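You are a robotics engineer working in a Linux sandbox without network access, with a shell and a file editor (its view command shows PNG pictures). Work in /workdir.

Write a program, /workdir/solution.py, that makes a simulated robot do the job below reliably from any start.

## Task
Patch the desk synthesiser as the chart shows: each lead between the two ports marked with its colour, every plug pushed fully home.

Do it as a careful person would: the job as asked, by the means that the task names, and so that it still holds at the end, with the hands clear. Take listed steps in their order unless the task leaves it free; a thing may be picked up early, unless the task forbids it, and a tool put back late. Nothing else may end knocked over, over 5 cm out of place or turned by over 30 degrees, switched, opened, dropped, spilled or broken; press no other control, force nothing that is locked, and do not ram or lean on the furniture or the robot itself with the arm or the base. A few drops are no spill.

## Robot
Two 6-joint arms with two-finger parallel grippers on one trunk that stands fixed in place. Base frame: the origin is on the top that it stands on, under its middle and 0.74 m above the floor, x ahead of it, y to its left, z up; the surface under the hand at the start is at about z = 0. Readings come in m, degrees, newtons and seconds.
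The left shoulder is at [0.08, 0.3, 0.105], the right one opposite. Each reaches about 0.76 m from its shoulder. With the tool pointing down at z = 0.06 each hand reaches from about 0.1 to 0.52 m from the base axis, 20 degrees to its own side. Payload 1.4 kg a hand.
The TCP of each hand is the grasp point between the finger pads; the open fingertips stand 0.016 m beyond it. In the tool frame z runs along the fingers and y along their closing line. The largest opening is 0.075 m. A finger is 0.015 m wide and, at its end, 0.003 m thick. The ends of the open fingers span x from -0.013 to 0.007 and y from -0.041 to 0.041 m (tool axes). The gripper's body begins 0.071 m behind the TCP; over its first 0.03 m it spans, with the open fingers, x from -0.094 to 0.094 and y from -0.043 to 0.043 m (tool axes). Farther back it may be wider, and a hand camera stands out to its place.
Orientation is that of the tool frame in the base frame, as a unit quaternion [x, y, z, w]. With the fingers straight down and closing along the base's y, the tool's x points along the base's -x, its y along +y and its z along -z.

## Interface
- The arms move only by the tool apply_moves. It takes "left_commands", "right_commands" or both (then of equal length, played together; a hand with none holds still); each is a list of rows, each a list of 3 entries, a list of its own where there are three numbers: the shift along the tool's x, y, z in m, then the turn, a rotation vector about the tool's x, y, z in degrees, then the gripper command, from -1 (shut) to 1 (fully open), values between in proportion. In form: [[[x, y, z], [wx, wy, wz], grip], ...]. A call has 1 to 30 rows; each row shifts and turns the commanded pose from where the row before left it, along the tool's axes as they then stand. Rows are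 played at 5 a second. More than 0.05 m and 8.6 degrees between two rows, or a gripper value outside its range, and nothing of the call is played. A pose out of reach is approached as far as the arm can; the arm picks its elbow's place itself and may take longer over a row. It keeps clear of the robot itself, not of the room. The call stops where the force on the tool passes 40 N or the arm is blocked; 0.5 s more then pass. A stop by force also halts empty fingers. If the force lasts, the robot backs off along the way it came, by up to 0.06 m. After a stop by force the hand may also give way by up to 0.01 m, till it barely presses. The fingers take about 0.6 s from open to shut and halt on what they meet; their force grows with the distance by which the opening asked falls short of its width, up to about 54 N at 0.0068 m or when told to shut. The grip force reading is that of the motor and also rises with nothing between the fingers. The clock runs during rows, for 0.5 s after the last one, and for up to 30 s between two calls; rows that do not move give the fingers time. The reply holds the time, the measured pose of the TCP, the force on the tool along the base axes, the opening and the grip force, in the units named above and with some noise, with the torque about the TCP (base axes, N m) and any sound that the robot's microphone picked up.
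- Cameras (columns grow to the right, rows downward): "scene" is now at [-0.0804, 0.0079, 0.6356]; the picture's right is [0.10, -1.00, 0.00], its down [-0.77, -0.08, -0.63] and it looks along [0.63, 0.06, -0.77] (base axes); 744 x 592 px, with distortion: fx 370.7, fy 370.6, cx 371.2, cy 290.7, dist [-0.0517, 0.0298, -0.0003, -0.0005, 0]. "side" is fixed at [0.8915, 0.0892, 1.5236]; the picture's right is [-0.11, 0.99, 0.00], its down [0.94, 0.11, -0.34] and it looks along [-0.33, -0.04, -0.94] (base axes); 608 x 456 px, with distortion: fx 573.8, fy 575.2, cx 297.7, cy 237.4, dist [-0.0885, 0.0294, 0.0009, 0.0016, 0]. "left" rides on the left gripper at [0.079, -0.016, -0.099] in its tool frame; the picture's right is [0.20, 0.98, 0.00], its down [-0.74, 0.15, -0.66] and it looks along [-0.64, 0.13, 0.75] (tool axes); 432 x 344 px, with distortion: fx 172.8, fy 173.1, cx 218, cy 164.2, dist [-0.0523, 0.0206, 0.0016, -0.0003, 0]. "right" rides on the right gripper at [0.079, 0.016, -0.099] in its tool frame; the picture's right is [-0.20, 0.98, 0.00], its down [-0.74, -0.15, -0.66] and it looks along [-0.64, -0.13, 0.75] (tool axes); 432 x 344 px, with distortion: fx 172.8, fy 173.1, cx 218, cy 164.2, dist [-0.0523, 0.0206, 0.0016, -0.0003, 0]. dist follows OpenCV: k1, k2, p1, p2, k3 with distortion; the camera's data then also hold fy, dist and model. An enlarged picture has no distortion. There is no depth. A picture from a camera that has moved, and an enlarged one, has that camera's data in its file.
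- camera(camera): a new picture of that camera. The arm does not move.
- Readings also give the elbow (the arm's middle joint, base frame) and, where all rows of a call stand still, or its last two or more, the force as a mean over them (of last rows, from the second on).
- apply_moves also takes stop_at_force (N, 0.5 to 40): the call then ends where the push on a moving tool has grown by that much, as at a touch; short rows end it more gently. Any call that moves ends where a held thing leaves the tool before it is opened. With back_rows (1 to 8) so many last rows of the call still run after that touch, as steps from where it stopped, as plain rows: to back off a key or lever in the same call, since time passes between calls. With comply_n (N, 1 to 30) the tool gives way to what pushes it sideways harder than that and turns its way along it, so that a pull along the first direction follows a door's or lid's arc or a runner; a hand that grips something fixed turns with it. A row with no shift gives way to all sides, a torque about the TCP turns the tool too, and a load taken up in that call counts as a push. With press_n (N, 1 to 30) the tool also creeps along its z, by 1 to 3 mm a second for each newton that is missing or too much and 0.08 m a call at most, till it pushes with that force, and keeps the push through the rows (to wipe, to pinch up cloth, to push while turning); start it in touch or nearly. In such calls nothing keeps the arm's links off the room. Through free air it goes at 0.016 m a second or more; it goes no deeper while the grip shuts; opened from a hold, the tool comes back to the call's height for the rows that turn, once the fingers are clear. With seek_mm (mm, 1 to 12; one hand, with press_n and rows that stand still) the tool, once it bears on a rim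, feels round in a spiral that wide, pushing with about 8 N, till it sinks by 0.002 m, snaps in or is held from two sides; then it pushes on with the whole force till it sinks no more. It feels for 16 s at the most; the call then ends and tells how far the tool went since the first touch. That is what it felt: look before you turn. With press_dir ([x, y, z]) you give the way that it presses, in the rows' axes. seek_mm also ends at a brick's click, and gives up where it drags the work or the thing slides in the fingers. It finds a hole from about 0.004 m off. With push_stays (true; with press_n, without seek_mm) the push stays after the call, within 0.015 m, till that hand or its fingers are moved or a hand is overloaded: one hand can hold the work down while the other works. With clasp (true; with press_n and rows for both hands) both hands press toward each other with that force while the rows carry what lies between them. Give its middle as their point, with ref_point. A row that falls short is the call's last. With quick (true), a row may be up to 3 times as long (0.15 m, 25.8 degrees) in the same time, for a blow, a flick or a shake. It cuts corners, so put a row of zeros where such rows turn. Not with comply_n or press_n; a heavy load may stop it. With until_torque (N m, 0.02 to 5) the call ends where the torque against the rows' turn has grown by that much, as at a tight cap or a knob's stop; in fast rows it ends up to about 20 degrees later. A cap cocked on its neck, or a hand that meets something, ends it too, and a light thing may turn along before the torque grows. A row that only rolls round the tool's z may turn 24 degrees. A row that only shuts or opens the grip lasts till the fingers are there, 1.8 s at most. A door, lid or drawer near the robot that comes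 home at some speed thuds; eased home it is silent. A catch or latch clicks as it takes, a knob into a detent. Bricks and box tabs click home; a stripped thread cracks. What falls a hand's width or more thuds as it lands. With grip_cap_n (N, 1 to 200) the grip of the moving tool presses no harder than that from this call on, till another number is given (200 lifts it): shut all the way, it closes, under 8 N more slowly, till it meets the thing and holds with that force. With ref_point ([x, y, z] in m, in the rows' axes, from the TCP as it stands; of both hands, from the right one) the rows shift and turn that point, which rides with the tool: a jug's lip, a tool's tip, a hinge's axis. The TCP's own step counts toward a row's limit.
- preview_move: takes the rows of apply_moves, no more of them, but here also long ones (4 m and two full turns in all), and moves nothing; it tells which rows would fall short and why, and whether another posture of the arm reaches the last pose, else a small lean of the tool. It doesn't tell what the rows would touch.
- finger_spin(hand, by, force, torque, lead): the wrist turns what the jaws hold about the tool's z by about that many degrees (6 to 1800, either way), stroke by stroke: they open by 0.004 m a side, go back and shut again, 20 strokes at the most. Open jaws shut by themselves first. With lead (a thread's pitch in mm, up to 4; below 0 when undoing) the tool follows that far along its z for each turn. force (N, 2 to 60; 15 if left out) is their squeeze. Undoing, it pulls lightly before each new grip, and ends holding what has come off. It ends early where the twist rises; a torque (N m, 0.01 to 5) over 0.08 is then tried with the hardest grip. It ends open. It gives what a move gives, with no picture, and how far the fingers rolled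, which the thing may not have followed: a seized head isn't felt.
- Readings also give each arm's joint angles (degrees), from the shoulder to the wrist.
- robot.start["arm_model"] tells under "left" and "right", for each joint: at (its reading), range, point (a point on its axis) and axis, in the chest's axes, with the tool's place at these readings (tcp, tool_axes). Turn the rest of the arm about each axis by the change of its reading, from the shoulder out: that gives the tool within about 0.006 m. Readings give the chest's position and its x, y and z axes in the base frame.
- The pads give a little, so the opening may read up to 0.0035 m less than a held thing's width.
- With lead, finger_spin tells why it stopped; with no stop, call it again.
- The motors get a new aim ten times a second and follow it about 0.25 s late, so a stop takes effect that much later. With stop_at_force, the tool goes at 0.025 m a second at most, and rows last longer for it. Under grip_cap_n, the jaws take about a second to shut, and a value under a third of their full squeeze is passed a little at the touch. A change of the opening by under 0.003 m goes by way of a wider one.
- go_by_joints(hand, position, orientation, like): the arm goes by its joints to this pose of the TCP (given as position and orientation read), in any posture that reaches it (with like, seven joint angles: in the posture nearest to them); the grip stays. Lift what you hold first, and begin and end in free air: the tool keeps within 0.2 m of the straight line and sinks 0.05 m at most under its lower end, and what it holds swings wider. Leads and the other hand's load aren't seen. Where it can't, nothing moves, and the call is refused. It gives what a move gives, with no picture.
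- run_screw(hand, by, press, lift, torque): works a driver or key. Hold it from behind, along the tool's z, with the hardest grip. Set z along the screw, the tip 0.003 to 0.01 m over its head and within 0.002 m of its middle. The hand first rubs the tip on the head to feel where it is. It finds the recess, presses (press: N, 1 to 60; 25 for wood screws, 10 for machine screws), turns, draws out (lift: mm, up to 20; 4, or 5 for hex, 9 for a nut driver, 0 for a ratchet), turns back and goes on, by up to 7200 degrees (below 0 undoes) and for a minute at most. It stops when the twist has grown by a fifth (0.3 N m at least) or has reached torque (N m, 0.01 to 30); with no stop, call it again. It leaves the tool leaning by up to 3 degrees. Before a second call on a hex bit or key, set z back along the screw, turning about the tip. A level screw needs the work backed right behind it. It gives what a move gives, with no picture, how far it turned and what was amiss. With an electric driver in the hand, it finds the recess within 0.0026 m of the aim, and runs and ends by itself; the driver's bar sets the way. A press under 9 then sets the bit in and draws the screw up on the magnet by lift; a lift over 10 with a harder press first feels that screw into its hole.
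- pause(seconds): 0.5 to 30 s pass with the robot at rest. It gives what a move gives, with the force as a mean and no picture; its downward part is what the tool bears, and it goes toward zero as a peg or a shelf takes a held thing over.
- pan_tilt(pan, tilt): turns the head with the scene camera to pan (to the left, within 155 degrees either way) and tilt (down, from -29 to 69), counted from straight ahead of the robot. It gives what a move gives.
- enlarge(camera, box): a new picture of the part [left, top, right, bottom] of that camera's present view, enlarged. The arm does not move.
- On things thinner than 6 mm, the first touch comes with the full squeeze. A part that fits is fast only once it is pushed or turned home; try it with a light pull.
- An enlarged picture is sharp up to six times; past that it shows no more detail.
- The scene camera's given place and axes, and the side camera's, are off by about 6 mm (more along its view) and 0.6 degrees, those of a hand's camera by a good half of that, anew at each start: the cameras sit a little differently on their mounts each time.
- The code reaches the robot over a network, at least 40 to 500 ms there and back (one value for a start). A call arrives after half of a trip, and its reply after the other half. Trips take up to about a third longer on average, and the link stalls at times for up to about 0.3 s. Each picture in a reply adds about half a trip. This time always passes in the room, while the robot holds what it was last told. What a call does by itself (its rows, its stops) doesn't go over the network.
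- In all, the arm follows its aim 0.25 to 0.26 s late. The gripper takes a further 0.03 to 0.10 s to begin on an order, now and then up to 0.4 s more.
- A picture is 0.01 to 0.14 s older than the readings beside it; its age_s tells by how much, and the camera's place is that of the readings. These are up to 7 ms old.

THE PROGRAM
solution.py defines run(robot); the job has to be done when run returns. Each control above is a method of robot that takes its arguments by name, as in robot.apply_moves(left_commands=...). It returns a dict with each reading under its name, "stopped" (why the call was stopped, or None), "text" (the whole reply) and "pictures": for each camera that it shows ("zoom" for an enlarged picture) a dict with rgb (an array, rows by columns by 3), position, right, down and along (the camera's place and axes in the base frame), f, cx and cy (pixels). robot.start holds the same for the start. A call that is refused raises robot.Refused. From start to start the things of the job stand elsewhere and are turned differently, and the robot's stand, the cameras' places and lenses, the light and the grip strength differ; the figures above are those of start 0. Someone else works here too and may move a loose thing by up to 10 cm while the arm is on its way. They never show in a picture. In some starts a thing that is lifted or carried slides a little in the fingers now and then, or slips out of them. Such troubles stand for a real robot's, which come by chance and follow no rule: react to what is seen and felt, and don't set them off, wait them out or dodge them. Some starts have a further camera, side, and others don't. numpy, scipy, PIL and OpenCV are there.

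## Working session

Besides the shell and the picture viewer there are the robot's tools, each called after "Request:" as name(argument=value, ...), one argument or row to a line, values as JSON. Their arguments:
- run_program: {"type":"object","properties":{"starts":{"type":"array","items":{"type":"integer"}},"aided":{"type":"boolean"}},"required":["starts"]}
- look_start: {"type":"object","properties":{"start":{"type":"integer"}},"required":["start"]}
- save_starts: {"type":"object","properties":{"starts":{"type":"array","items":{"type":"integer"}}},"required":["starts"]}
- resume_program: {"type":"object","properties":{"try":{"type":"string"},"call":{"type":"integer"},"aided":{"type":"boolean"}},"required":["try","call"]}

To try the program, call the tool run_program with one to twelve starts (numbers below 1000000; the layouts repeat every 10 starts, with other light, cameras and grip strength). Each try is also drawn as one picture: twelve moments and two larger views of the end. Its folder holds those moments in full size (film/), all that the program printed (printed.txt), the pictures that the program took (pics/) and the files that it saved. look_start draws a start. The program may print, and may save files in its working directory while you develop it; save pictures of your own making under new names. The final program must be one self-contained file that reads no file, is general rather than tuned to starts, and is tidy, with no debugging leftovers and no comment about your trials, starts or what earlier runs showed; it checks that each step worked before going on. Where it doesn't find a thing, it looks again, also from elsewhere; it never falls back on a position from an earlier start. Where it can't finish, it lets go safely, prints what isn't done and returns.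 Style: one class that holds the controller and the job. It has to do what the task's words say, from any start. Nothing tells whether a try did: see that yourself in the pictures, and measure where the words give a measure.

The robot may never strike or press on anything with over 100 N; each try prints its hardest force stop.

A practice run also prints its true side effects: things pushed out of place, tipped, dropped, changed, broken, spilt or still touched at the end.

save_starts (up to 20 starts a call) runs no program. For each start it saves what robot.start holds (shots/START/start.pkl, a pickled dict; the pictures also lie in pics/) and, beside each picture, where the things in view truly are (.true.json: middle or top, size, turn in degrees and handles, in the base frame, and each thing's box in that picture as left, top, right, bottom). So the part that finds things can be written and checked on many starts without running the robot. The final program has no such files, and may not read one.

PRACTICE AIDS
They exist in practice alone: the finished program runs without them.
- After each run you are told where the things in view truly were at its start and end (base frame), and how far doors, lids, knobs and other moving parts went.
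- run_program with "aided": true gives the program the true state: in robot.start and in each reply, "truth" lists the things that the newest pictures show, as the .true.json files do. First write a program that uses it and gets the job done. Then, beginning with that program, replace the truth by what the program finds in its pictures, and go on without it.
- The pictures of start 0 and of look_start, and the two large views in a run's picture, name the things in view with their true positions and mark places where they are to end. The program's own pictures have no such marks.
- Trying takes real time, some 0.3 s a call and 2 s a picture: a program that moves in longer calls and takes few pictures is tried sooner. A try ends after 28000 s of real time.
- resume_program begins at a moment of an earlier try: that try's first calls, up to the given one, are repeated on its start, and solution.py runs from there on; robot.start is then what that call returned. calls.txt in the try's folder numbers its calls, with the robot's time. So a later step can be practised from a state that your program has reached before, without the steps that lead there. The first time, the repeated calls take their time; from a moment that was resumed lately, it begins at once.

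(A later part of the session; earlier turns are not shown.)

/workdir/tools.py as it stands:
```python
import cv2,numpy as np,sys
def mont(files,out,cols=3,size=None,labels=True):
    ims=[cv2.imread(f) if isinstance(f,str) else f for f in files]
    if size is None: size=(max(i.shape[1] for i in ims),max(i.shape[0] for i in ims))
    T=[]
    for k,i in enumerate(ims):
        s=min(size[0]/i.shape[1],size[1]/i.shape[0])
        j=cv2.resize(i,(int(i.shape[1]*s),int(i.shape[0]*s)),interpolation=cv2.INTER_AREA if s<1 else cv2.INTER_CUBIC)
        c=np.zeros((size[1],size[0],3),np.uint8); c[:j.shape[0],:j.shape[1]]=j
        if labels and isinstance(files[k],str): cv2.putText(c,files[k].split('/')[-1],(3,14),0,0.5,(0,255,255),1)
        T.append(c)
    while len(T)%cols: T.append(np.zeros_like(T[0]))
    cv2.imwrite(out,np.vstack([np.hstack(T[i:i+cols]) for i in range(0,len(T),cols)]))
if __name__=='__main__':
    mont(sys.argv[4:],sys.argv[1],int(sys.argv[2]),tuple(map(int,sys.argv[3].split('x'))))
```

Request:
run_program(
  starts=[5530,77141,318262,4443,96054,150965,2876,683587,39498,8809,421735,12691],
)

```text
start 5530: the program ran to its end; ended at 1540 s after 1102 calls; force stops 0; side effects: none; picture: runs/043_start5530/film.png
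truly, at the start (base frame, m): green synthesiser lead middle [0.339, -0.416, 0.003]; green patch plug middle [0.451, -0.425, 0.007], turned 63.0 degrees; green patch plug middle [0.435, -0.47, 0.007], turned -102.0 degrees; red synthesiser lead middle [0.518, -0.301, 0.012]; red patch plug middle [0.494, -0.192, 0.016], turned 136.0 degrees; red patch plug middle [0.542, -0.192, 0.016], turned 34.0 degrees; yellow synthesiser lead middle [0.398, -0.301, 0.012]; yellow patch plug middle [0.374, -0.192, 0.016], turned 134.0 degrees; yellow patch plug middle [0.422, -0.192, 0.016], turned 49.0 degrees; blue synthesiser lead middle [0.518, 0.341, 0.012]; blue patch plug middle [0.542, 0.232, 0.016], turned -33.0 degrees; blue patch plug middle [0.494, 0.232, 0.016], turned -132.0 degrees; white synthesiser lead middle [0.208, 0.456, 0.003]; white patch plug middle [0.283, 0.539, 0.007], turned 102.0 degrees; white patch plug middle [0.311, 0.5, 0.007], turned -30.0 degrees; orange synthesiser lead middle [0.398, 0.341, 0.012]
truly, at the end (base frame, m): green synthesiser lead middle [0.384, -0.084, 0.105]; green patch plug middle [0.45, -0.096, 0.059], turned -173.0 degrees; green patch plug middle [0.402, -0.038, 0.059], turned 88.0 degrees; red synthesiser lead middle [0.469, 0.029, 0.148]; red patch plug middle [0.499, -0.038, 0.059], turned 79.0 degrees; red patch plug middle [0.403, 0.02, 0.059], turned 80.0 degrees; yellow synthesiser lead middle [0.477, 0.076, 0.15]; yellow patch plug middle [0.499, 0.02, 0.059], turned 65.0 degrees; yellow patch plug middle [0.403, 0.078, 0.059], turned 42.0 degrees; blue synthesiser lead middle [0.407, 0.106, 0.088]; blue patch plug middle [0.451, 0.136, 0.059], turned -68.0 degrees; blue patch plug middle [0.451, 0.078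, 0.059], turned -32.0 degrees; white synthesiser lead middle [0.438, 0.081, 0.135]; white patch plug middle [0.451, 0.02, 0.059], turned -42.0 degrees; white patch plug middle [0.499, 0.136, 0.059], turned 163.0 degrees; orange synthesiser lead middle [0.435, 0.012, 0.113]
All leads are patched.

start 77141: the program ran to its end; ended at 1487 s after 1194 calls; force stops 0; side effects: none; picture: runs/043_start77141/film.png
truly, at the start (base frame, m): green synthesiser lead middle [0.344, -0.442, 0.003]; green patch plug middle [0.454, -0.455, 0.007], turned 47.0 degrees; green patch plug middle [0.439, -0.501, 0.007], turned -85.0 degrees; red synthesiser lead middle [0.522, -0.288, 0.012]; red patch plug middle [0.498, -0.179, 0.016], turned 155.0 degrees; red patch plug middle [0.546, -0.179, 0.016], turned 25.0 degrees; yellow synthesiser lead middle [0.402, -0.288, 0.012]; yellow patch plug middle [0.378, -0.178, 0.016], turned 148.0 degrees; yellow patch plug middle [0.426, -0.178, 0.016], turned 32.0 degrees; blue synthesiser lead middle [0.523, 0.355, 0.012]; blue patch plug middle [0.547, 0.245, 0.016], turned -25.0 degrees; blue patch plug middle [0.499, 0.245, 0.016], turned -149.0 degrees; white synthesiser lead middle [0.342, 0.575, 0.003]; white patch plug middle [0.449, 0.543, 0.007], turned 38.0 degrees; white patch plug middle [0.426, 0.501, 0.007], turned -95.0 degrees; orange synthesiser lead middle [0.403, 0.355, 0.012]
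truly, at the end (base frame, m): green synthesiser lead middle [0.472, -0.027, 0.088]; green patch plug middle [0.407, -0.024, 0.059], turned 74.0 degrees; green patch plug middle [0.455, -0.083, 0.059], turned -143.0 degrees; red synthesiser lead middle [0.479, 0.056, 0.11]; red patch plug middle [0.503, -0.025, 0.059], turned 80.0 degrees; red patch plug middle [0.407, 0.034, 0.059], turned 77.0 degrees; yellow synthesiser lead middle [0.498, 0.094, 0.105]; yellow patch plug middle [0.503, 0.033, 0.059], turned 60.0 degrees; yellow patch plug middle [0.408, 0.092, 0.059], turned 46.0 degrees; blue synthesiser lead middle [0.504, 0.107, 0.086]; blue patch plug middle [0.456, 0.091, 0.059], turned -34.0 degrees; blue patch plug middle [0.456, 0.149, 0.059], turned -69.0 degrees; white synthesiser lead middle [0.528, 0.065, 0.121]; white patch plug middle [0.455, 0.033, 0.059], turned -73.0 degrees; white patch plug middle [0.504, 0.149, 0.059], turned -84.0 degrees; orange synthesiser lead middle [0.474, 0.038, 0.127]
Setback: the right arm fell short: out of reach.
All leads are patched.

start 318262: the program ran to its end; ended at 1818 s after 1093 calls; force stops 0; side effects: none; picture: runs/043_start318262/film.png
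truly, at the start (base frame, m): green synthesiser lead middle [0.222, -0.467, 0.003]; green patch plug middle [0.334, -0.466, 0.007], turned 54.0 degrees; green patch plug middle [0.324, -0.513, 0.007], turned -78.0 degrees; red synthesiser lead middle [0.518, -0.301, 0.012]; red patch plug middle [0.494, -0.192, 0.016], turned 155.0 degrees; red patch plug middle [0.542, -0.192, 0.016], turned 25.0 degrees; yellow synthesiser lead middle [0.398, -0.301, 0.012]; yellow patch plug middle [0.374, -0.192, 0.016], turned 148.0 degrees; yellow patch plug middle [0.422, -0.192, 0.016], turned 32.0 degrees; blue synthesiser lead middle [0.518, 0.341, 0.012]; blue patch plug middle [0.542, 0.232, 0.016], turned -24.0 degrees; blue patch plug middle [0.494, 0.232, 0.016], turned -149.0 degrees; white synthesiser lead middle [0.29, 0.57, 0.003]; white patch plug middle [0.401, 0.562, 0.007], turned 50.0 degrees; white patch plug middle [0.388, 0.516, 0.007], turned -82.0 degrees; orange synthesiser lead middle [0.398, 0.341, 0.012]
truly, at the end (base frame, m): green synthesiser lead middle [0.402, -0.071, 0.117]; green patch plug middle [0.451, -0.096, 0.059], turned -150.0 degrees; green patch plug middle [0.403, -0.038, 0.059], turned 95.0 degrees; red synthesiser lead middle [0.472, 0.037, 0.135]; red patch plug middle [0.499, -0.038, 0.059], turned 78.0 degrees; red patch plug middle [0.403, 0.02, 0.059], turned 85.0 degrees; yellow synthesiser lead middle [0.477, 0.066, 0.154]; yellow patch plug middle [0.499, 0.02, 0.059], turned 67.0 degrees; yellow patch plug middle [0.403, 0.078, 0.059], turned 44.0 degrees; blue synthesiser lead middle [0.465, 0.092, 0.16]; blue patch plug middle [0.451, 0.078, 0.059], turned -40.0 degrees; blue patch plug middle [0.451, 0.136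, 0.059], turned -66.0 degrees; white synthesiser lead middle [0.437, 0.081, 0.126]; white patch plug middle [0.499, 0.136, 0.059], turned -86.0 degrees; white patch plug middle [0.451, 0.02, 0.059], turned -14.0 degrees; orange synthesiser lead middle [0.458, 0.024, 0.135]
All leads are patched.

start 4443: the program ran to its end; ended at 1421 s after 1107 calls; force stops 0; side effects: none; picture: runs/043_start4443/film.png
truly, at the start (base frame, m): green synthesiser lead middle [0.221, -0.539, 0.003]; green patch plug middle [0.299, -0.46, 0.007], turned 100.0 degrees; green patch plug middle [0.325, -0.5, 0.007], turned -32.0 degrees; red synthesiser lead middle [0.518, -0.301, 0.012]; red patch plug middle [0.494, -0.192, 0.016], turned 155.0 degrees; red patch plug middle [0.542, -0.192, 0.016], turned 25.0 degrees; yellow synthesiser lead middle [0.398, -0.301, 0.012]; yellow patch plug middle [0.374, -0.192, 0.016], turned 148.0 degrees; yellow patch plug middle [0.422, -0.192, 0.016], turned 32.0 degrees; blue synthesiser lead middle [0.518, 0.341, 0.012]; blue patch plug middle [0.542, 0.232, 0.016], turned -24.0 degrees; blue patch plug middle [0.494, 0.232, 0.016], turned -149.0 degrees; white synthesiser lead middle [0.095, 0.46, 0.003]; white patch plug middle [0.194, 0.514, 0.007], turned 82.0 degrees; white patch plug middle [0.207, 0.467, 0.007], turned -50.0 degrees; orange synthesiser lead middle [0.398, 0.341, 0.012]
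truly, at the end (base frame, m): green synthesiser lead middle [0.39, -0.092, 0.097]; green patch plug middle [0.403, -0.038, 0.059], turned 39.0 degrees; green patch plug middle [0.451, -0.096, 0.059], turned 86.0 degrees; red synthesiser lead middle [0.461, 0.019, 0.13]; red patch plug middle [0.499, -0.038, 0.059], turned 81.0 degrees; red patch plug middle [0.403, 0.02, 0.059], turned 81.0 degrees; yellow synthesiser lead middle [0.483, 0.078, 0.143]; yellow patch plug middle [0.499, 0.02, 0.059], turned 60.0 degrees; yellow patch plug middle [0.403, 0.078, 0.059], turned 48.0 degrees; blue synthesiser lead middle [0.504, 0.095, 0.093]; blue patch plug middle [0.451, 0.078, 0.059], turned -29.0 degrees; blue patch plug middle [0.451, 0.136, 0.059], turned -66.0 degrees; white synthesiser lead middle [0.443, 0.069, 0.138]; white patch plug middle [0.451, 0.02, 0.059], turned -42.0 degrees; white patch plug middle [0.499, 0.136, 0.059], turned 162.0 degrees; orange synthesiser lead middle [0.466, 0.025, 0.134]
Setback: the green plug is not between the fingers.
All leads are patched.

start 96054: the program ran to its end; ended at 1694 s after 1142 calls; force stops 0; side effects: none; picture: runs/043_start96054/film.png
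truly, at the start (base frame, m): green synthesiser lead middle [0.163, -0.514, 0.003]; green patch plug middle [0.258, -0.456, 0.007], turned 86.0 degrees; green patch plug middle [0.274, -0.501, 0.007], turned -46.0 degrees; red synthesiser lead middle [0.518, -0.301, 0.012]; red patch plug middle [0.494, -0.192, 0.016], turned 155.0 degrees; red patch plug middle [0.542, -0.192, 0.016], turned 25.0 degrees; yellow synthesiser lead middle [0.398, -0.301, 0.012]; yellow patch plug middle [0.374, -0.192, 0.016], turned 148.0 degrees; yellow patch plug middle [0.422, -0.192, 0.016], turned 32.0 degrees; blue synthesiser lead middle [0.518, 0.341, 0.012]; blue patch plug middle [0.542, 0.232, 0.016], turned -24.0 degrees; blue patch plug middle [0.494, 0.232, 0.016], turned -149.0 degrees; white synthesiser lead middle [0.291, 0.515, 0.003]; white patch plug middle [0.402, 0.505, 0.007], turned 49.0 degrees; white patch plug middle [0.388, 0.459, 0.007], turned -84.0 degrees; orange synthesiser lead middle [0.398, 0.341, 0.012]
truly, at the end (base frame, m): green synthesiser lead middle [0.391, -0.057, 0.09]; green patch plug middle [0.403, -0.038, 0.059], turned 75.0 degrees; green patch plug middle [0.451, -0.096, 0.059], turned 88.0 degrees; red synthesiser lead middle [0.477, 0.031, 0.135]; red patch plug middle [0.499, -0.038, 0.059], turned 92.0 degrees; red patch plug middle [0.403, 0.02, 0.059], turned 79.0 degrees; yellow synthesiser lead middle [0.482, 0.081, 0.143]; yellow patch plug middle [0.499, 0.02, 0.059], turned 64.0 degrees; yellow patch plug middle [0.403, 0.078, 0.059], turned 46.0 degrees; blue synthesiser lead middle [0.408, 0.105, 0.087]; blue patch plug middle [0.451, 0.136, 0.059], turned -65.0 degrees; blue patch plug middle [0.451, 0.078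, 0.059], turned -27.0 degrees; white synthesiser lead middle [0.438, 0.082, 0.131]; white patch plug middle [0.451, 0.02, 0.059], turned -40.0 degrees; white patch plug middle [0.499, 0.136, 0.059], turned 162.0 degrees; orange synthesiser lead middle [0.461, 0.024, 0.134]
All leads are patched.

start 150965: the program ran to its end; ended at 1394 s after 1139 calls; force stops 0; side effects: none; picture: runs/043_start150965/film.png
truly, at the start (base frame, m): green synthesiser lead middle [0.14, -0.508, 0.003]; green patch plug middle [0.247, -0.541, 0.007], turned 37.0 degrees; green patch plug middle [0.223, -0.583, 0.007], turned -95.0 degrees; red synthesiser lead middle [0.518, -0.401, 0.012]; red patch plug middle [0.494, -0.292, 0.016], turned 155.0 degrees; red patch plug middle [0.542, -0.292, 0.016], turned 25.0 degrees; yellow synthesiser lead middle [0.398, -0.401, 0.012]; yellow patch plug middle [0.374, -0.292, 0.016], turned 148.0 degrees; yellow patch plug middle [0.422, -0.292, 0.016], turned 32.0 degrees; blue synthesiser lead middle [0.518, 0.241, 0.012]; blue patch plug middle [0.542, 0.132, 0.016], turned -24.0 degrees; blue patch plug middle [0.494, 0.132, 0.016], turned -149.0 degrees; white synthesiser lead middle [0.306, 0.388, 0.003]; white patch plug middle [0.416, 0.404, 0.007], turned 63.0 degrees; white patch plug middle [0.413, 0.356, 0.007], turned -70.0 degrees; orange synthesiser lead middle [0.398, 0.241, 0.012]
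truly, at the end (base frame, m): green synthesiser lead middle [0.392, -0.173, 0.101]; green patch plug middle [0.451, -0.196, 0.059], turned -180.0 degrees; green patch plug middle [0.403, -0.138, 0.059], turned 65.0 degrees; red synthesiser lead middle [0.476, -0.078, 0.149]; red patch plug middle [0.499, -0.138, 0.059], turned 74.0 degrees; red patch plug middle [0.403, -0.08, 0.059], turned 43.0 degrees; yellow synthesiser lead middle [0.473, -0.037, 0.158]; yellow patch plug middle [0.499, -0.08, 0.059], turned 41.0 degrees; yellow patch plug middle [0.403, -0.022, 0.059], turned 53.0 degrees; blue synthesiser lead middle [0.478, -0.009, 0.155]; blue patch plug middle [0.451, -0.022, 0.059], turned -39.0 degrees; blue patch plug middle [0.451, 0.036, 0.059], turned -80.0 degrees; white synthesiser lead middle [0.439, -0.021, 0.135]; white patch plug middle [0.451, -0.08, 0.059], turned -59.0 degrees; white patch plug middle [0.499, 0.036, 0.059], turned 162.0 degrees; orange synthesiser lead middle [0.456, -0.078, 0.136]
All leads are patched.

start 2876: the program ran to its end; ended at 1379 s after 1200 calls; force stops 0; side effects: none; picture: runs/043_start2876/film.png
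truly, at the start (base frame, m): green synthesiser lead middle [0.288, -0.491, 0.003]; green patch plug middle [0.377, -0.423, 0.007], turned 91.0 degrees; green patch plug middle [0.397, -0.467, 0.007], turned -41.0 degrees; red synthesiser lead middle [0.518, -0.301, 0.012]; red patch plug middle [0.494, -0.192, 0.016], turned 155.0 degrees; red patch plug middle [0.542, -0.192, 0.016], turned 25.0 degrees; yellow synthesiser lead middle [0.398, -0.301, 0.012]; yellow patch plug middle [0.374, -0.192, 0.016], turned 148.0 degrees; yellow patch plug middle [0.422, -0.192, 0.016], turned 32.0 degrees; blue synthesiser lead middle [0.518, 0.341, 0.012]; blue patch plug middle [0.542, 0.232, 0.016], turned -24.0 degrees; blue patch plug middle [0.494, 0.232, 0.016], turned -149.0 degrees; white synthesiser lead middle [0.167, 0.545, 0.003]; white patch plug middle [0.276, 0.523, 0.007], turned 43.0 degrees; white patch plug middle [0.257, 0.479, 0.007], turned -90.0 degrees; orange synthesiser lead middle [0.398, 0.341, 0.012]
truly, at the end (base frame, m): green synthesiser lead middle [0.391, -0.074, 0.087]; green patch plug middle [0.403, -0.038, 0.059], turned 78.0 degrees; green patch plug middle [0.451, -0.096, 0.059], turned 86.0 degrees; red synthesiser lead middle [0.484, 0.029, 0.136]; red patch plug middle [0.499, -0.038, 0.059], turned 81.0 degrees; red patch plug middle [0.403, 0.02, 0.059], turned 80.0 degrees; yellow synthesiser lead middle [0.483, 0.046, 0.143]; yellow patch plug middle [0.499, 0.02, 0.059], turned 60.0 degrees; yellow patch plug middle [0.403, 0.078, 0.059], turned 49.0 degrees; blue synthesiser lead middle [0.455, 0.066, 0.142]; blue patch plug middle [0.451, 0.078, 0.059], turned -53.0 degrees; blue patch plug middle [0.451, 0.136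, 0.059], turned -63.0 degrees; white synthesiser lead middle [0.441, 0.067, 0.141]; white patch plug middle [0.499, 0.136, 0.059], turned -81.0 degrees; white patch plug middle [0.451, 0.02, 0.059], turned 2.0 degrees; orange synthesiser lead middle [0.458, 0.024, 0.139]
All leads are patched.

start 683587: the program ran to its end; ended at 1483 s after 1078 calls; force stops 0; side effects: none; picture: runs/043_start683587/film.png
truly, at the start (base frame, m): green synthesiser lead middle [0.321, -0.559, 0.003]; green patch plug middle [0.393, -0.474, 0.007], turned 123.0 degrees; green patch plug middle [0.422, -0.512, 0.007], turned 122.0 degrees; red synthesiser lead middle [0.518, -0.301, 0.012]; red patch plug middle [0.494, -0.192, 0.016], turned 155.0 degrees; red patch plug middle [0.542, -0.192, 0.016], turned 25.0 degrees; yellow synthesiser lead middle [0.398, -0.301, 0.012]; yellow patch plug middle [0.374, -0.192, 0.016], turned 148.0 degrees; yellow patch plug middle [0.422, -0.192, 0.016], turned 32.0 degrees; blue synthesiser lead middle [0.518, 0.341, 0.012]; blue patch plug middle [0.542, 0.232, 0.016], turned -24.0 degrees; blue patch plug middle [0.494, 0.232, 0.016], turned -149.0 degrees; white synthesiser lead middle [0.33, 0.541, 0.003]; white patch plug middle [0.442, 0.538, 0.007], turned 53.0 degrees; white patch plug middle [0.431, 0.491, 0.007], turned -79.0 degrees; orange synthesiser lead middle [0.398, 0.341, 0.012]
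truly, at the end (base frame, m): green synthesiser lead middle [0.451, -0.02, 0.112]; green patch plug middle [0.451, -0.096, 0.059], turned 82.0 degrees; green patch plug middle [0.403, -0.038, 0.059], turned 74.0 degrees; red synthesiser lead middle [0.475, 0.03, 0.142]; red patch plug middle [0.499, -0.038, 0.059], turned 85.0 degrees; red patch plug middle [0.403, 0.02, 0.059], turned 78.0 degrees; yellow synthesiser lead middle [0.477, 0.065, 0.154]; yellow patch plug middle [0.499, 0.02, 0.059], turned 59.0 degrees; yellow patch plug middle [0.403, 0.078, 0.059], turned 50.0 degrees; blue synthesiser lead middle [0.468, 0.092, 0.16]; blue patch plug middle [0.451, 0.078, 0.059], turned -46.0 degrees; blue patch plug middle [0.451, 0.136, 0.059], turned -67.0 degrees; white synthesiser lead middle [0.445, 0.077, 0.142]; white patch plug middle [0.451, 0.02, 0.059], turned -49.0 degrees; white patch plug middle [0.499, 0.136, 0.059], turned 172.0 degrees; orange synthesiser lead middle [0.459, 0.025, 0.136]
All leads are patched.

start 39498: the program ran to its end; ended at 1377 s after 1075 calls; force stops 0; side effects: none; picture: runs/043_start39498/film.png
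truly, at the start (base frame, m): green synthesiser lead middle [0.251, -0.436, 0.003]; green patch plug middle [0.363, -0.441, 0.007], turned 51.0 degrees; green patch plug middle [0.35, -0.488, 0.007], turned -81.0 degrees; red synthesiser lead middle [0.518, -0.301, 0.012]; red patch plug middle [0.494, -0.192, 0.016], turned 155.0 degrees; red patch plug middle [0.542, -0.192, 0.016], turned 25.0 degrees; yellow synthesiser lead middle [0.398, -0.301, 0.012]; yellow patch plug middle [0.374, -0.192, 0.016], turned 148.0 degrees; yellow patch plug middle [0.422, -0.192, 0.016], turned 32.0 degrees; blue synthesiser lead middle [0.518, 0.341, 0.012]; blue patch plug middle [0.542, 0.232, 0.016], turned -24.0 degrees; blue patch plug middle [0.494, 0.232, 0.016], turned -149.0 degrees; white synthesiser lead middle [0.307, 0.547, 0.003]; white patch plug middle [0.418, 0.537, 0.007], turned 49.0 degrees; white patch plug middle [0.403, 0.491, 0.007], turned -83.0 degrees; orange synthesiser lead middle [0.398, 0.341, 0.012]
truly, at the end (base frame, m): green synthesiser lead middle [0.407, -0.061, 0.125]; green patch plug middle [0.451, -0.096, 0.059], turned -162.0 degrees; green patch plug middle [0.403, -0.038, 0.059], turned 102.0 degrees; red synthesiser lead middle [0.473, 0.035, 0.139]; red patch plug middle [0.499, -0.038, 0.059], turned 76.0 degrees; red patch plug middle [0.403, 0.02, 0.059], turned 80.0 degrees; yellow synthesiser lead middle [0.476, 0.062, 0.155]; yellow patch plug middle [0.499, 0.02, 0.059], turned 59.0 degrees; yellow patch plug middle [0.403, 0.078, 0.059], turned 52.0 degrees; blue synthesiser lead middle [0.467, 0.089, 0.158]; blue patch plug middle [0.451, 0.078, 0.059], turned -43.0 degrees; blue patch plug middle [0.451, 0.136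, 0.059], turned -70.0 degrees; white synthesiser lead middle [0.439, 0.076, 0.135]; white patch plug middle [0.499, 0.136, 0.059], turned -86.0 degrees; white patch plug middle [0.451, 0.02, 0.059], turned -8.0 degrees; orange synthesiser lead middle [0.458, 0.026, 0.136]
All leads are patched.

start 8809: the program ran to its end; ended at 1285 s after 1073 calls; force stops 0; side effects: none; picture: runs/043_start8809/film.png
truly, at the start (base frame, m): green synthesiser lead middle [0.348, -0.496, 0.003]; green patch plug middle [0.443, -0.437, 0.007], turned 86.0 degrees; green patch plug middle [0.459, -0.482, 0.007], turned -46.0 degrees; red synthesiser lead middle [0.518, -0.301, 0.012]; red patch plug middle [0.494, -0.192, 0.016], turned 155.0 degrees; red patch plug middle [0.542, -0.192, 0.016], turned 25.0 degrees; yellow synthesiser lead middle [0.398, -0.301, 0.012]; yellow patch plug middle [0.374, -0.192, 0.016], turned 148.0 degrees; yellow patch plug middle [0.422, -0.192, 0.016], turned 32.0 degrees; blue synthesiser lead middle [0.518, 0.341, 0.012]; blue patch plug middle [0.542, 0.232, 0.016], turned -24.0 degrees; blue patch plug middle [0.494, 0.232, 0.016], turned -149.0 degrees; white synthesiser lead middle [0.142, 0.507, 0.003]; white patch plug middle [0.253, 0.497, 0.007], turned 49.0 degrees; white patch plug middle [0.239, 0.452, 0.007], turned -83.0 degrees; orange synthesiser lead middle [0.398, 0.341, 0.012]
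truly, at the end (base frame, m): green synthesiser lead middle [0.386, -0.085, 0.114]; green patch plug middle [0.451, -0.096, 0.059], turned -163.0 degrees; green patch plug middle [0.403, -0.038, 0.059], turned 83.0 degrees; red synthesiser lead middle [0.471, 0.035, 0.139]; red patch plug middle [0.499, -0.038, 0.059], turned 94.0 degrees; red patch plug middle [0.403, 0.02, 0.059], turned 78.0 degrees; yellow synthesiser lead middle [0.476, 0.065, 0.155]; yellow patch plug middle [0.499, 0.02, 0.059], turned 64.0 degrees; yellow patch plug middle [0.403, 0.078, 0.059], turned 47.0 degrees; blue synthesiser lead middle [0.465, 0.091, 0.159]; blue patch plug middle [0.451, 0.078, 0.059], turned -40.0 degrees; blue patch plug middle [0.451, 0.136, 0.059], turned -63.0 degrees; white synthesiser lead middle [0.436, 0.077, 0.134]; white patch plug middle [0.499, 0.136, 0.059], turned -76.0 degrees; white patch plug middle [0.451, 0.02, 0.059], turned -7.0 degrees; orange synthesiser lead middle [0.457, 0.026, 0.136]
All leads are patched.

start 421735: the program ran to its end; ended at 1327 s after 1156 calls; force stops 0; side effects: none; picture: runs/043_start421735/film.png
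truly, at the start (base frame, m): green synthesiser lead middle [0.14, -0.508, 0.003]; green patch plug middle [0.247, -0.541, 0.007], turned 37.0 degrees; green patch plug middle [0.223, -0.583, 0.007], turned -95.0 degrees; red synthesiser lead middle [0.518, -0.401, 0.012]; red patch plug middle [0.494, -0.292, 0.016], turned 155.0 degrees; red patch plug middle [0.542, -0.292, 0.016], turned 25.0 degrees; yellow synthesiser lead middle [0.398, -0.401, 0.012]; yellow patch plug middle [0.374, -0.292, 0.016], turned 148.0 degrees; yellow patch plug middle [0.422, -0.292, 0.016], turned 32.0 degrees; blue synthesiser lead middle [0.518, 0.241, 0.012]; blue patch plug middle [0.542, 0.132, 0.016], turned -24.0 degrees; blue patch plug middle [0.494, 0.132, 0.016], turned -149.0 degrees; white synthesiser lead middle [0.306, 0.388, 0.003]; white patch plug middle [0.416, 0.404, 0.007], turned 63.0 degrees; white patch plug middle [0.413, 0.356, 0.007], turned -70.0 degrees; orange synthesiser lead middle [0.398, 0.241, 0.012]
truly, at the end (base frame, m): green synthesiser lead middle [0.392, -0.183, 0.101]; green patch plug middle [0.451, -0.196, 0.059], turned -174.0 degrees; green patch plug middle [0.403, -0.138, 0.059], turned 87.0 degrees; red synthesiser lead middle [0.46, -0.08, 0.139]; red patch plug middle [0.499, -0.138, 0.059], turned 66.0 degrees; red patch plug middle [0.403, -0.08, 0.059], turned 82.0 degrees; yellow synthesiser lead middle [0.48, -0.023, 0.147]; yellow patch plug middle [0.499, -0.08, 0.059], turned 53.0 degrees; yellow patch plug middle [0.403, -0.022, 0.059], turned 49.0 degrees; blue synthesiser lead middle [0.405, 0.005, 0.088]; blue patch plug middle [0.451, 0.036, 0.059], turned -84.0 degrees; blue patch plug middle [0.451, -0.022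, 0.059], turned -26.0 degrees; white synthesiser lead middle [0.437, -0.025, 0.134]; white patch plug middle [0.451, -0.08, 0.059], turned -39.0 degrees; white patch plug middle [0.499, 0.036, 0.059], turned 149.0 degrees; orange synthesiser lead middle [0.459, -0.077, 0.138]
All leads are patched.

start 12691: the program ran to its end; ended at 1611 s after 1122 calls; force stops 0; side effects: none; picture: runs/043_start12691/film.png
truly, at the start (base frame, m): green synthesiser lead middle [0.344, -0.442, 0.003]; green patch plug middle [0.454, -0.455, 0.007], turned 47.0 degrees; green patch plug middle [0.439, -0.501, 0.007], turned -85.0 degrees; red synthesiser lead middle [0.522, -0.288, 0.012]; red patch plug middle [0.498, -0.179, 0.016], turned 155.0 degrees; red patch plug middle [0.546, -0.179, 0.016], turned 25.0 degrees; yellow synthesiser lead middle [0.402, -0.288, 0.012]; yellow patch plug middle [0.378, -0.178, 0.016], turned 148.0 degrees; yellow patch plug middle [0.426, -0.178, 0.016], turned 32.0 degrees; blue synthesiser lead middle [0.523, 0.355, 0.012]; blue patch plug middle [0.547, 0.245, 0.016], turned -25.0 degrees; blue patch plug middle [0.499, 0.245, 0.016], turned -149.0 degrees; white synthesiser lead middle [0.342, 0.575, 0.003]; white patch plug middle [0.449, 0.543, 0.007], turned 38.0 degrees; white patch plug middle [0.426, 0.501, 0.007], turned -95.0 degrees; orange synthesiser lead middle [0.403, 0.355, 0.012]
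truly, at the end (base frame, m): green synthesiser lead middle [0.469, -0.023, 0.093]; green patch plug middle [0.407, -0.025, 0.059], turned 80.0 degrees; green patch plug middle [0.455, -0.083, 0.059], turned -145.0 degrees; red synthesiser lead middle [0.479, 0.056, 0.112]; red patch plug middle [0.503, -0.025, 0.059], turned 80.0 degrees; red patch plug middle [0.408, 0.033, 0.059], turned 82.0 degrees; yellow synthesiser lead middle [0.499, 0.091, 0.106]; yellow patch plug middle [0.504, 0.033, 0.059], turned 49.0 degrees; yellow patch plug middle [0.408, 0.091, 0.059], turned 40.0 degrees; blue synthesiser lead middle [0.503, 0.107, 0.084]; blue patch plug middle [0.456, 0.091, 0.059], turned -35.0 degrees; blue patch plug middle [0.456, 0.149, 0.059], turned -63.0 degrees; white synthesiser lead middle [0.528, 0.064, 0.123]; white patch plug middle [0.456, 0.033, 0.059], turned -90.0 degrees; white patch plug middle [0.504, 0.149, 0.059], turned -76.0 degrees; orange synthesiser lead middle [0.472, 0.037, 0.129]
Setback: the right arm fell short: out of reach.
All leads are patched.
```

```bash
cd /workdir && cmp solution.py solution_v12.txt && echo same && cat tmp/v40.py && ls | head -80
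```

```text
same
import glob,cv2,sys
sys.path.insert(0,'.')
import tools
runs=sorted(glob.glob('runs/040_*'))
for part,rs in enumerate((runs[:4],runs[4:8],runs[8:])):
    ims=[]
    for r in rs:
        fs=sorted(glob.glob(r+'/pics/*zoom.png'),key=lambda f:int(f.split('/')[-1].split('_')[0]))
        for i in (-12,-11,-10,-9):
            im=cv2.resize(cv2.imread(fs[i]),(380,320),interpolation=3)
            cv2.putText(im,r.split('start')[-1]+' %d'%i,(2,14),0,.5,(0,255,255)); ims.append(im)
    tools.mont(ims,'tmp/o%d.png'%part,4)
__pycache__
base.py
c1.py
c2.py
c3.py
c4.py
c5.py
cab.py
cal0.py
cal1.py
dev.py
e1.py
e2.py
e3.py
e4.py
e5.py
e6.py
e7.py
e8.py
e9.py
ed.py
en.py
f2.py
f3.py
f4.py
fake.py
film.py
g1.py
g2.py
g3.py
g4.py
geo0.py
geo1.py
h1.py
h10.py
h11.py
h12.py
h13.py
h14.py
h15.py
h16.py
h17.py
h18.py
h19.py
h2.py
h20.py
h21.py
h22.py
h3.py
h4.py
h5.py
h6.py
h7.py
h8.py
h9.py
k1.py
k10.py
k11.py
k12.py
k13.py
k14.py
k15.py
k16.py
k17.py
k18.py
k2.py
k3.py
k4.py
k5.py
k6.py
k7.py
k8.py
k9.py
lg.py
lg.sh
mk.sh
off.py
p1.py
part.sh
pc.py
```

```bash
cd /workdir && sed -i 's/040_/043_/' tmp/v40.py && python3 tmp/v40.py && ls -la tmp/o?.png && ls -d runs/043_*
```

```text
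-rw-r--r-- 1 agent agent 2761030 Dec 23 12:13 tmp/o0.png
-rw-r--r-- 1 agent agent 2725512 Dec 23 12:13 tmp/o1.png
-rw-r--r-- 1 agent agent 2820667 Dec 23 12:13 tmp/o2.png
runs/043_start12691
runs/043_start150965
runs/043_start2876
runs/043_start318262
runs/043_start39498
runs/043_start421735
runs/043_start4443
runs/043_start5530
runs/043_start683587
runs/043_start77141
runs/043_start8809
runs/043_start96054
```

View /workdir/tmp/o0.png

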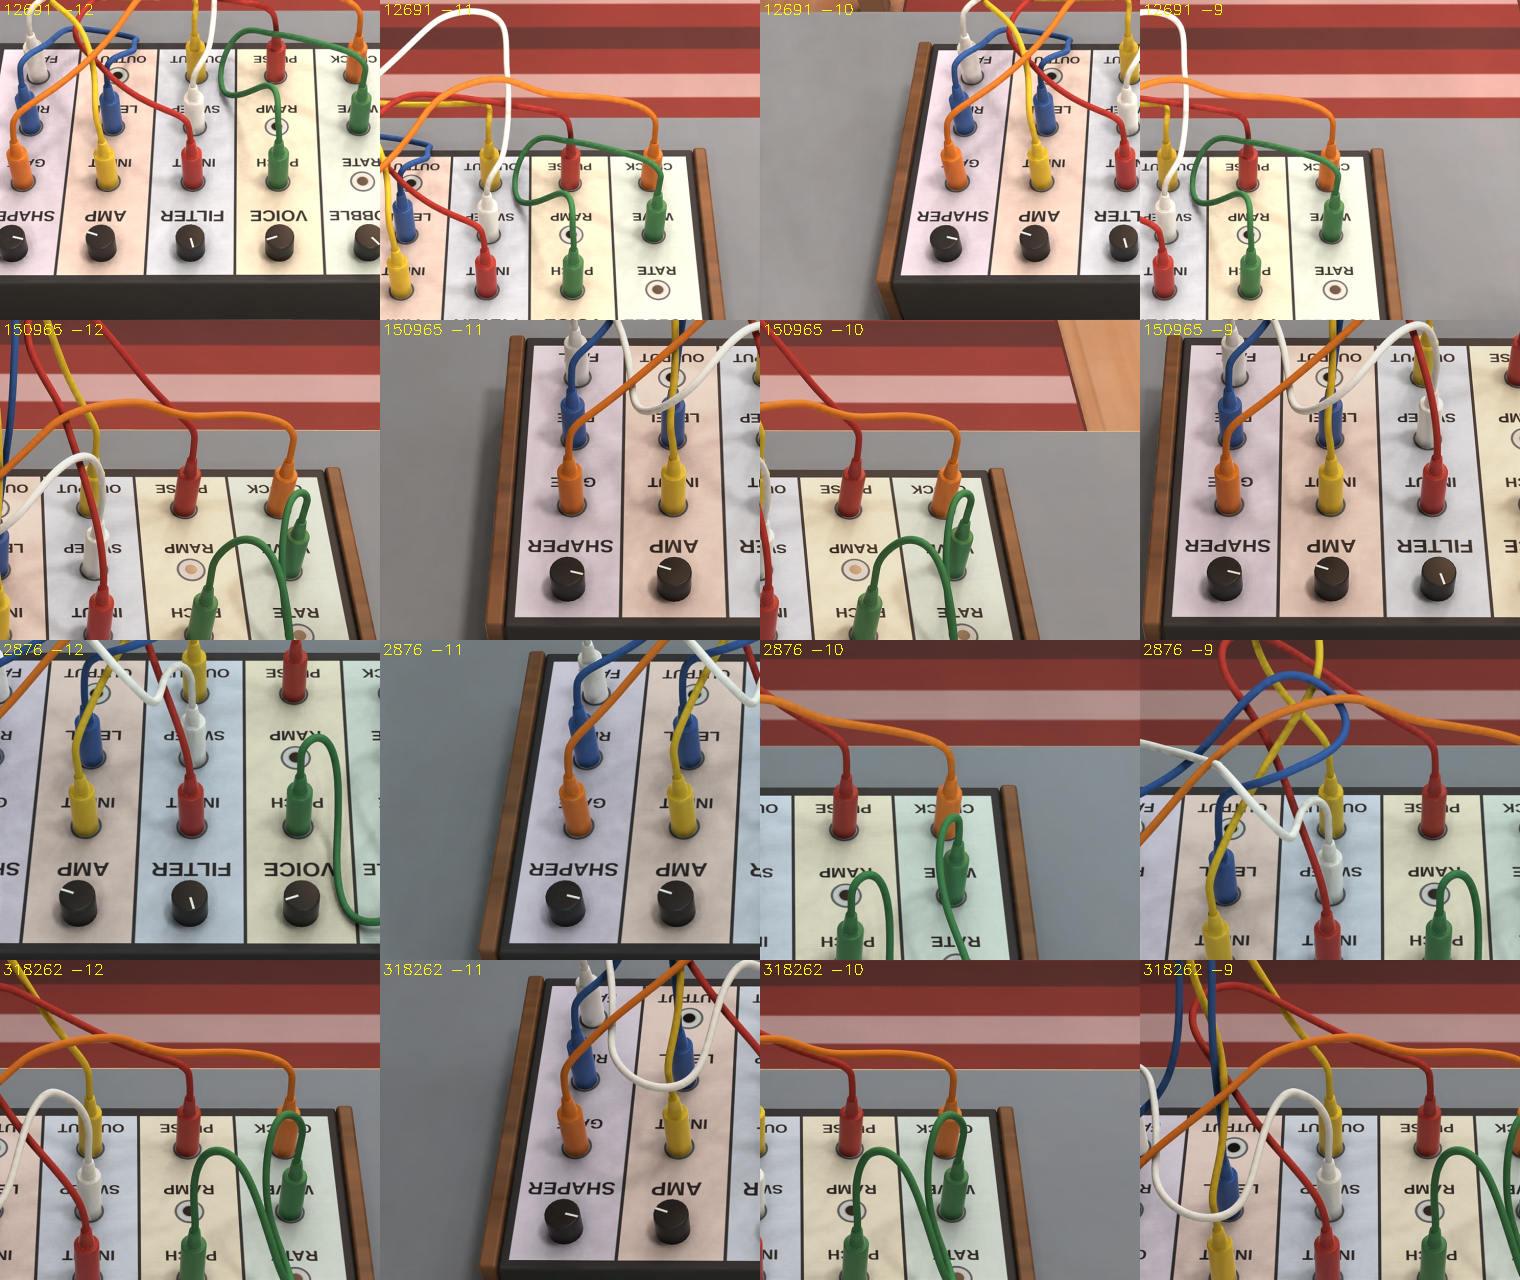

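View /workdir/tmp/o1.png

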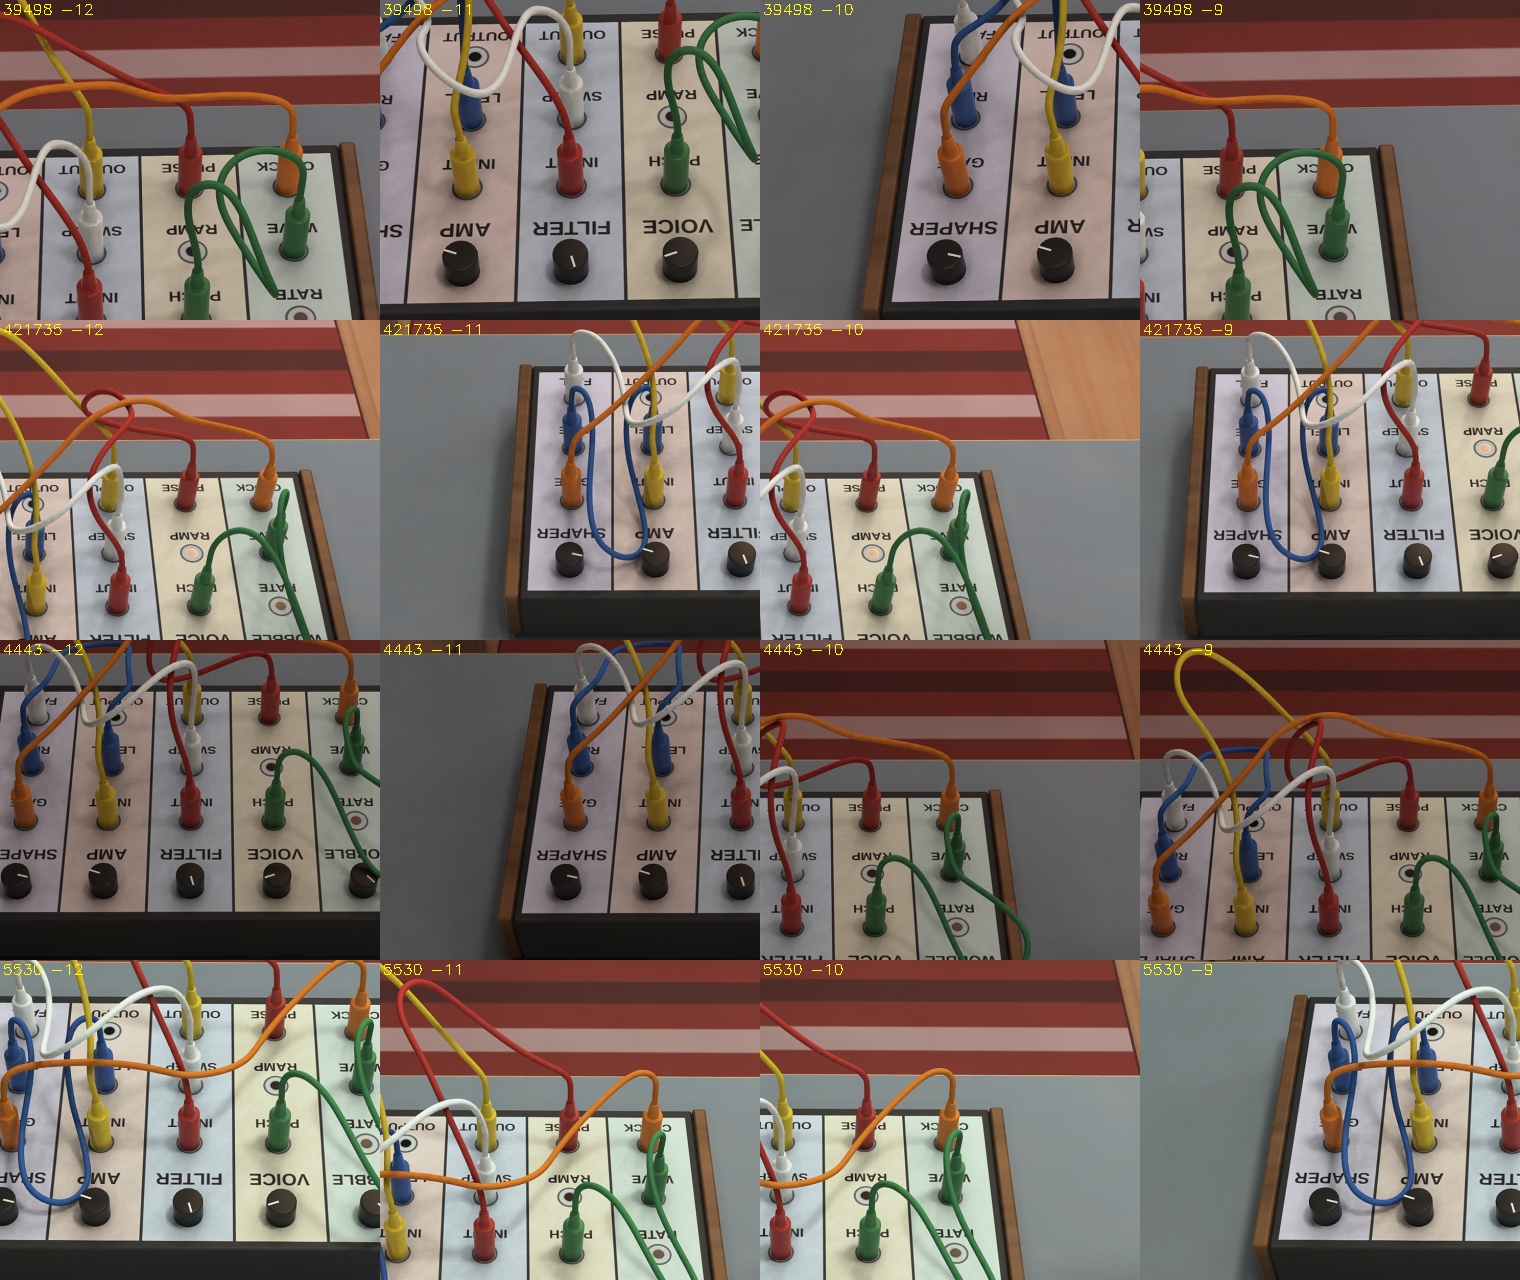

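View /workdir/tmp/o2.png

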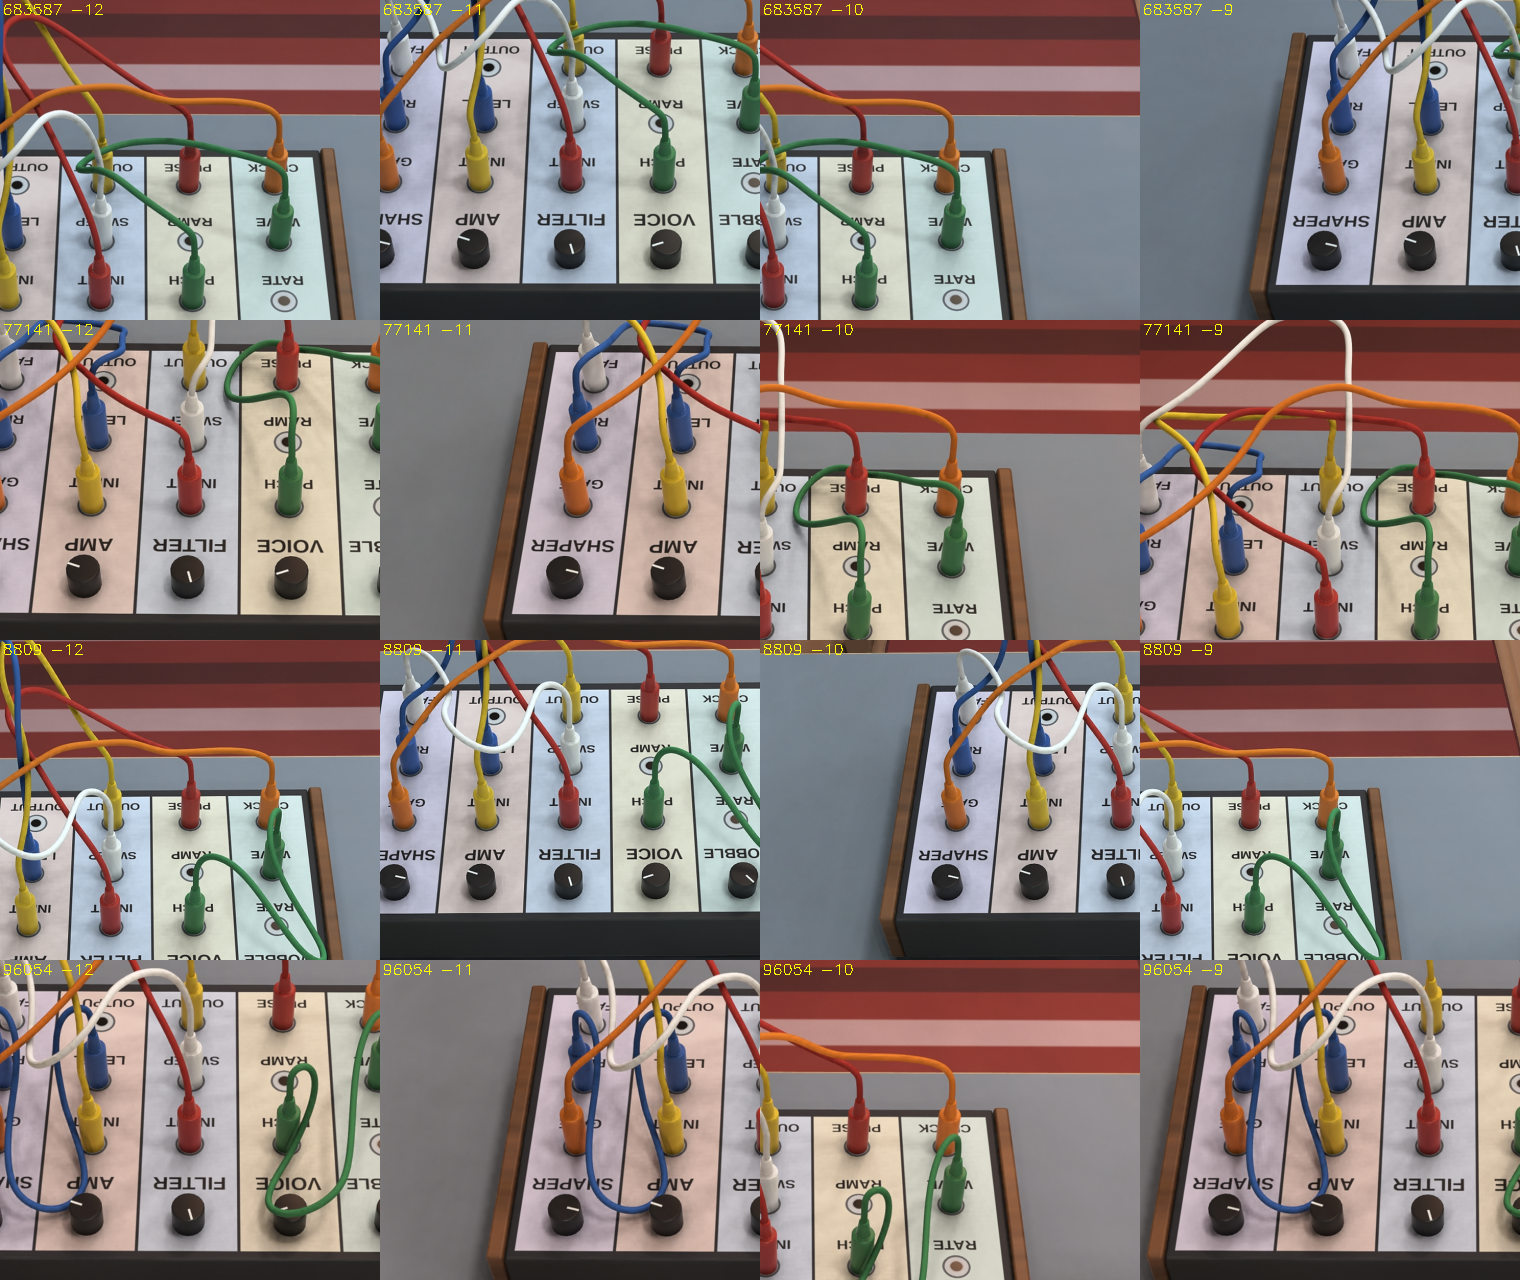

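```bash
cd /workdir && python3 -m py_compile solution.py && echo compiles && wc -l solution.py && grep -nE '^(import|from|class|def run)' solution.py; grep -nEi 'open\(|imread|imwrite|pickle|truth|np\.(load|save)|debug|TODO|trial' solution.py; for r in runs/043_*; do echo "$r: $(tail -n 3 $r/printed.txt | tr '\n' '|')"; done
```

```text
compiles
1847 solution.py
10:import contextlib
11:import itertools
12:from types import SimpleNamespace
14:import cv2
15:import numpy as np
16:from scipy.interpolate import interp1d
17:from scipy.ndimage import maximum_filter
18:from scipy.optimize import least_squares, linear_sum_assignment
19:from scipy.spatial.distance import cdist
20:from scipy.spatial.transform import Rotation
71:class Setback(Exception):
164:class Patcher:
1846:def run(robot):
runs/043_start12691: Setback: the right arm fell short: out of reach.|All leads are patched.|
runs/043_start150965: All leads are patched.|
runs/043_start2876: All leads are patched.|
runs/043_start318262: All leads are patched.|
runs/043_start39498: All leads are patched.|
runs/043_start421735: All leads are patched.|
runs/043_start4443: Setback: the green plug is not between the fingers.|All leads are patched.|
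runs/043_start5530: All leads are patched.|
runs/043_start683587: All leads are patched.|
runs/043_start77141: Setback: the right arm fell short: out of reach.|All leads are patched.|
runs/043_start8809: All leads are patched.|
runs/043_start96054: All leads are patched.|
```

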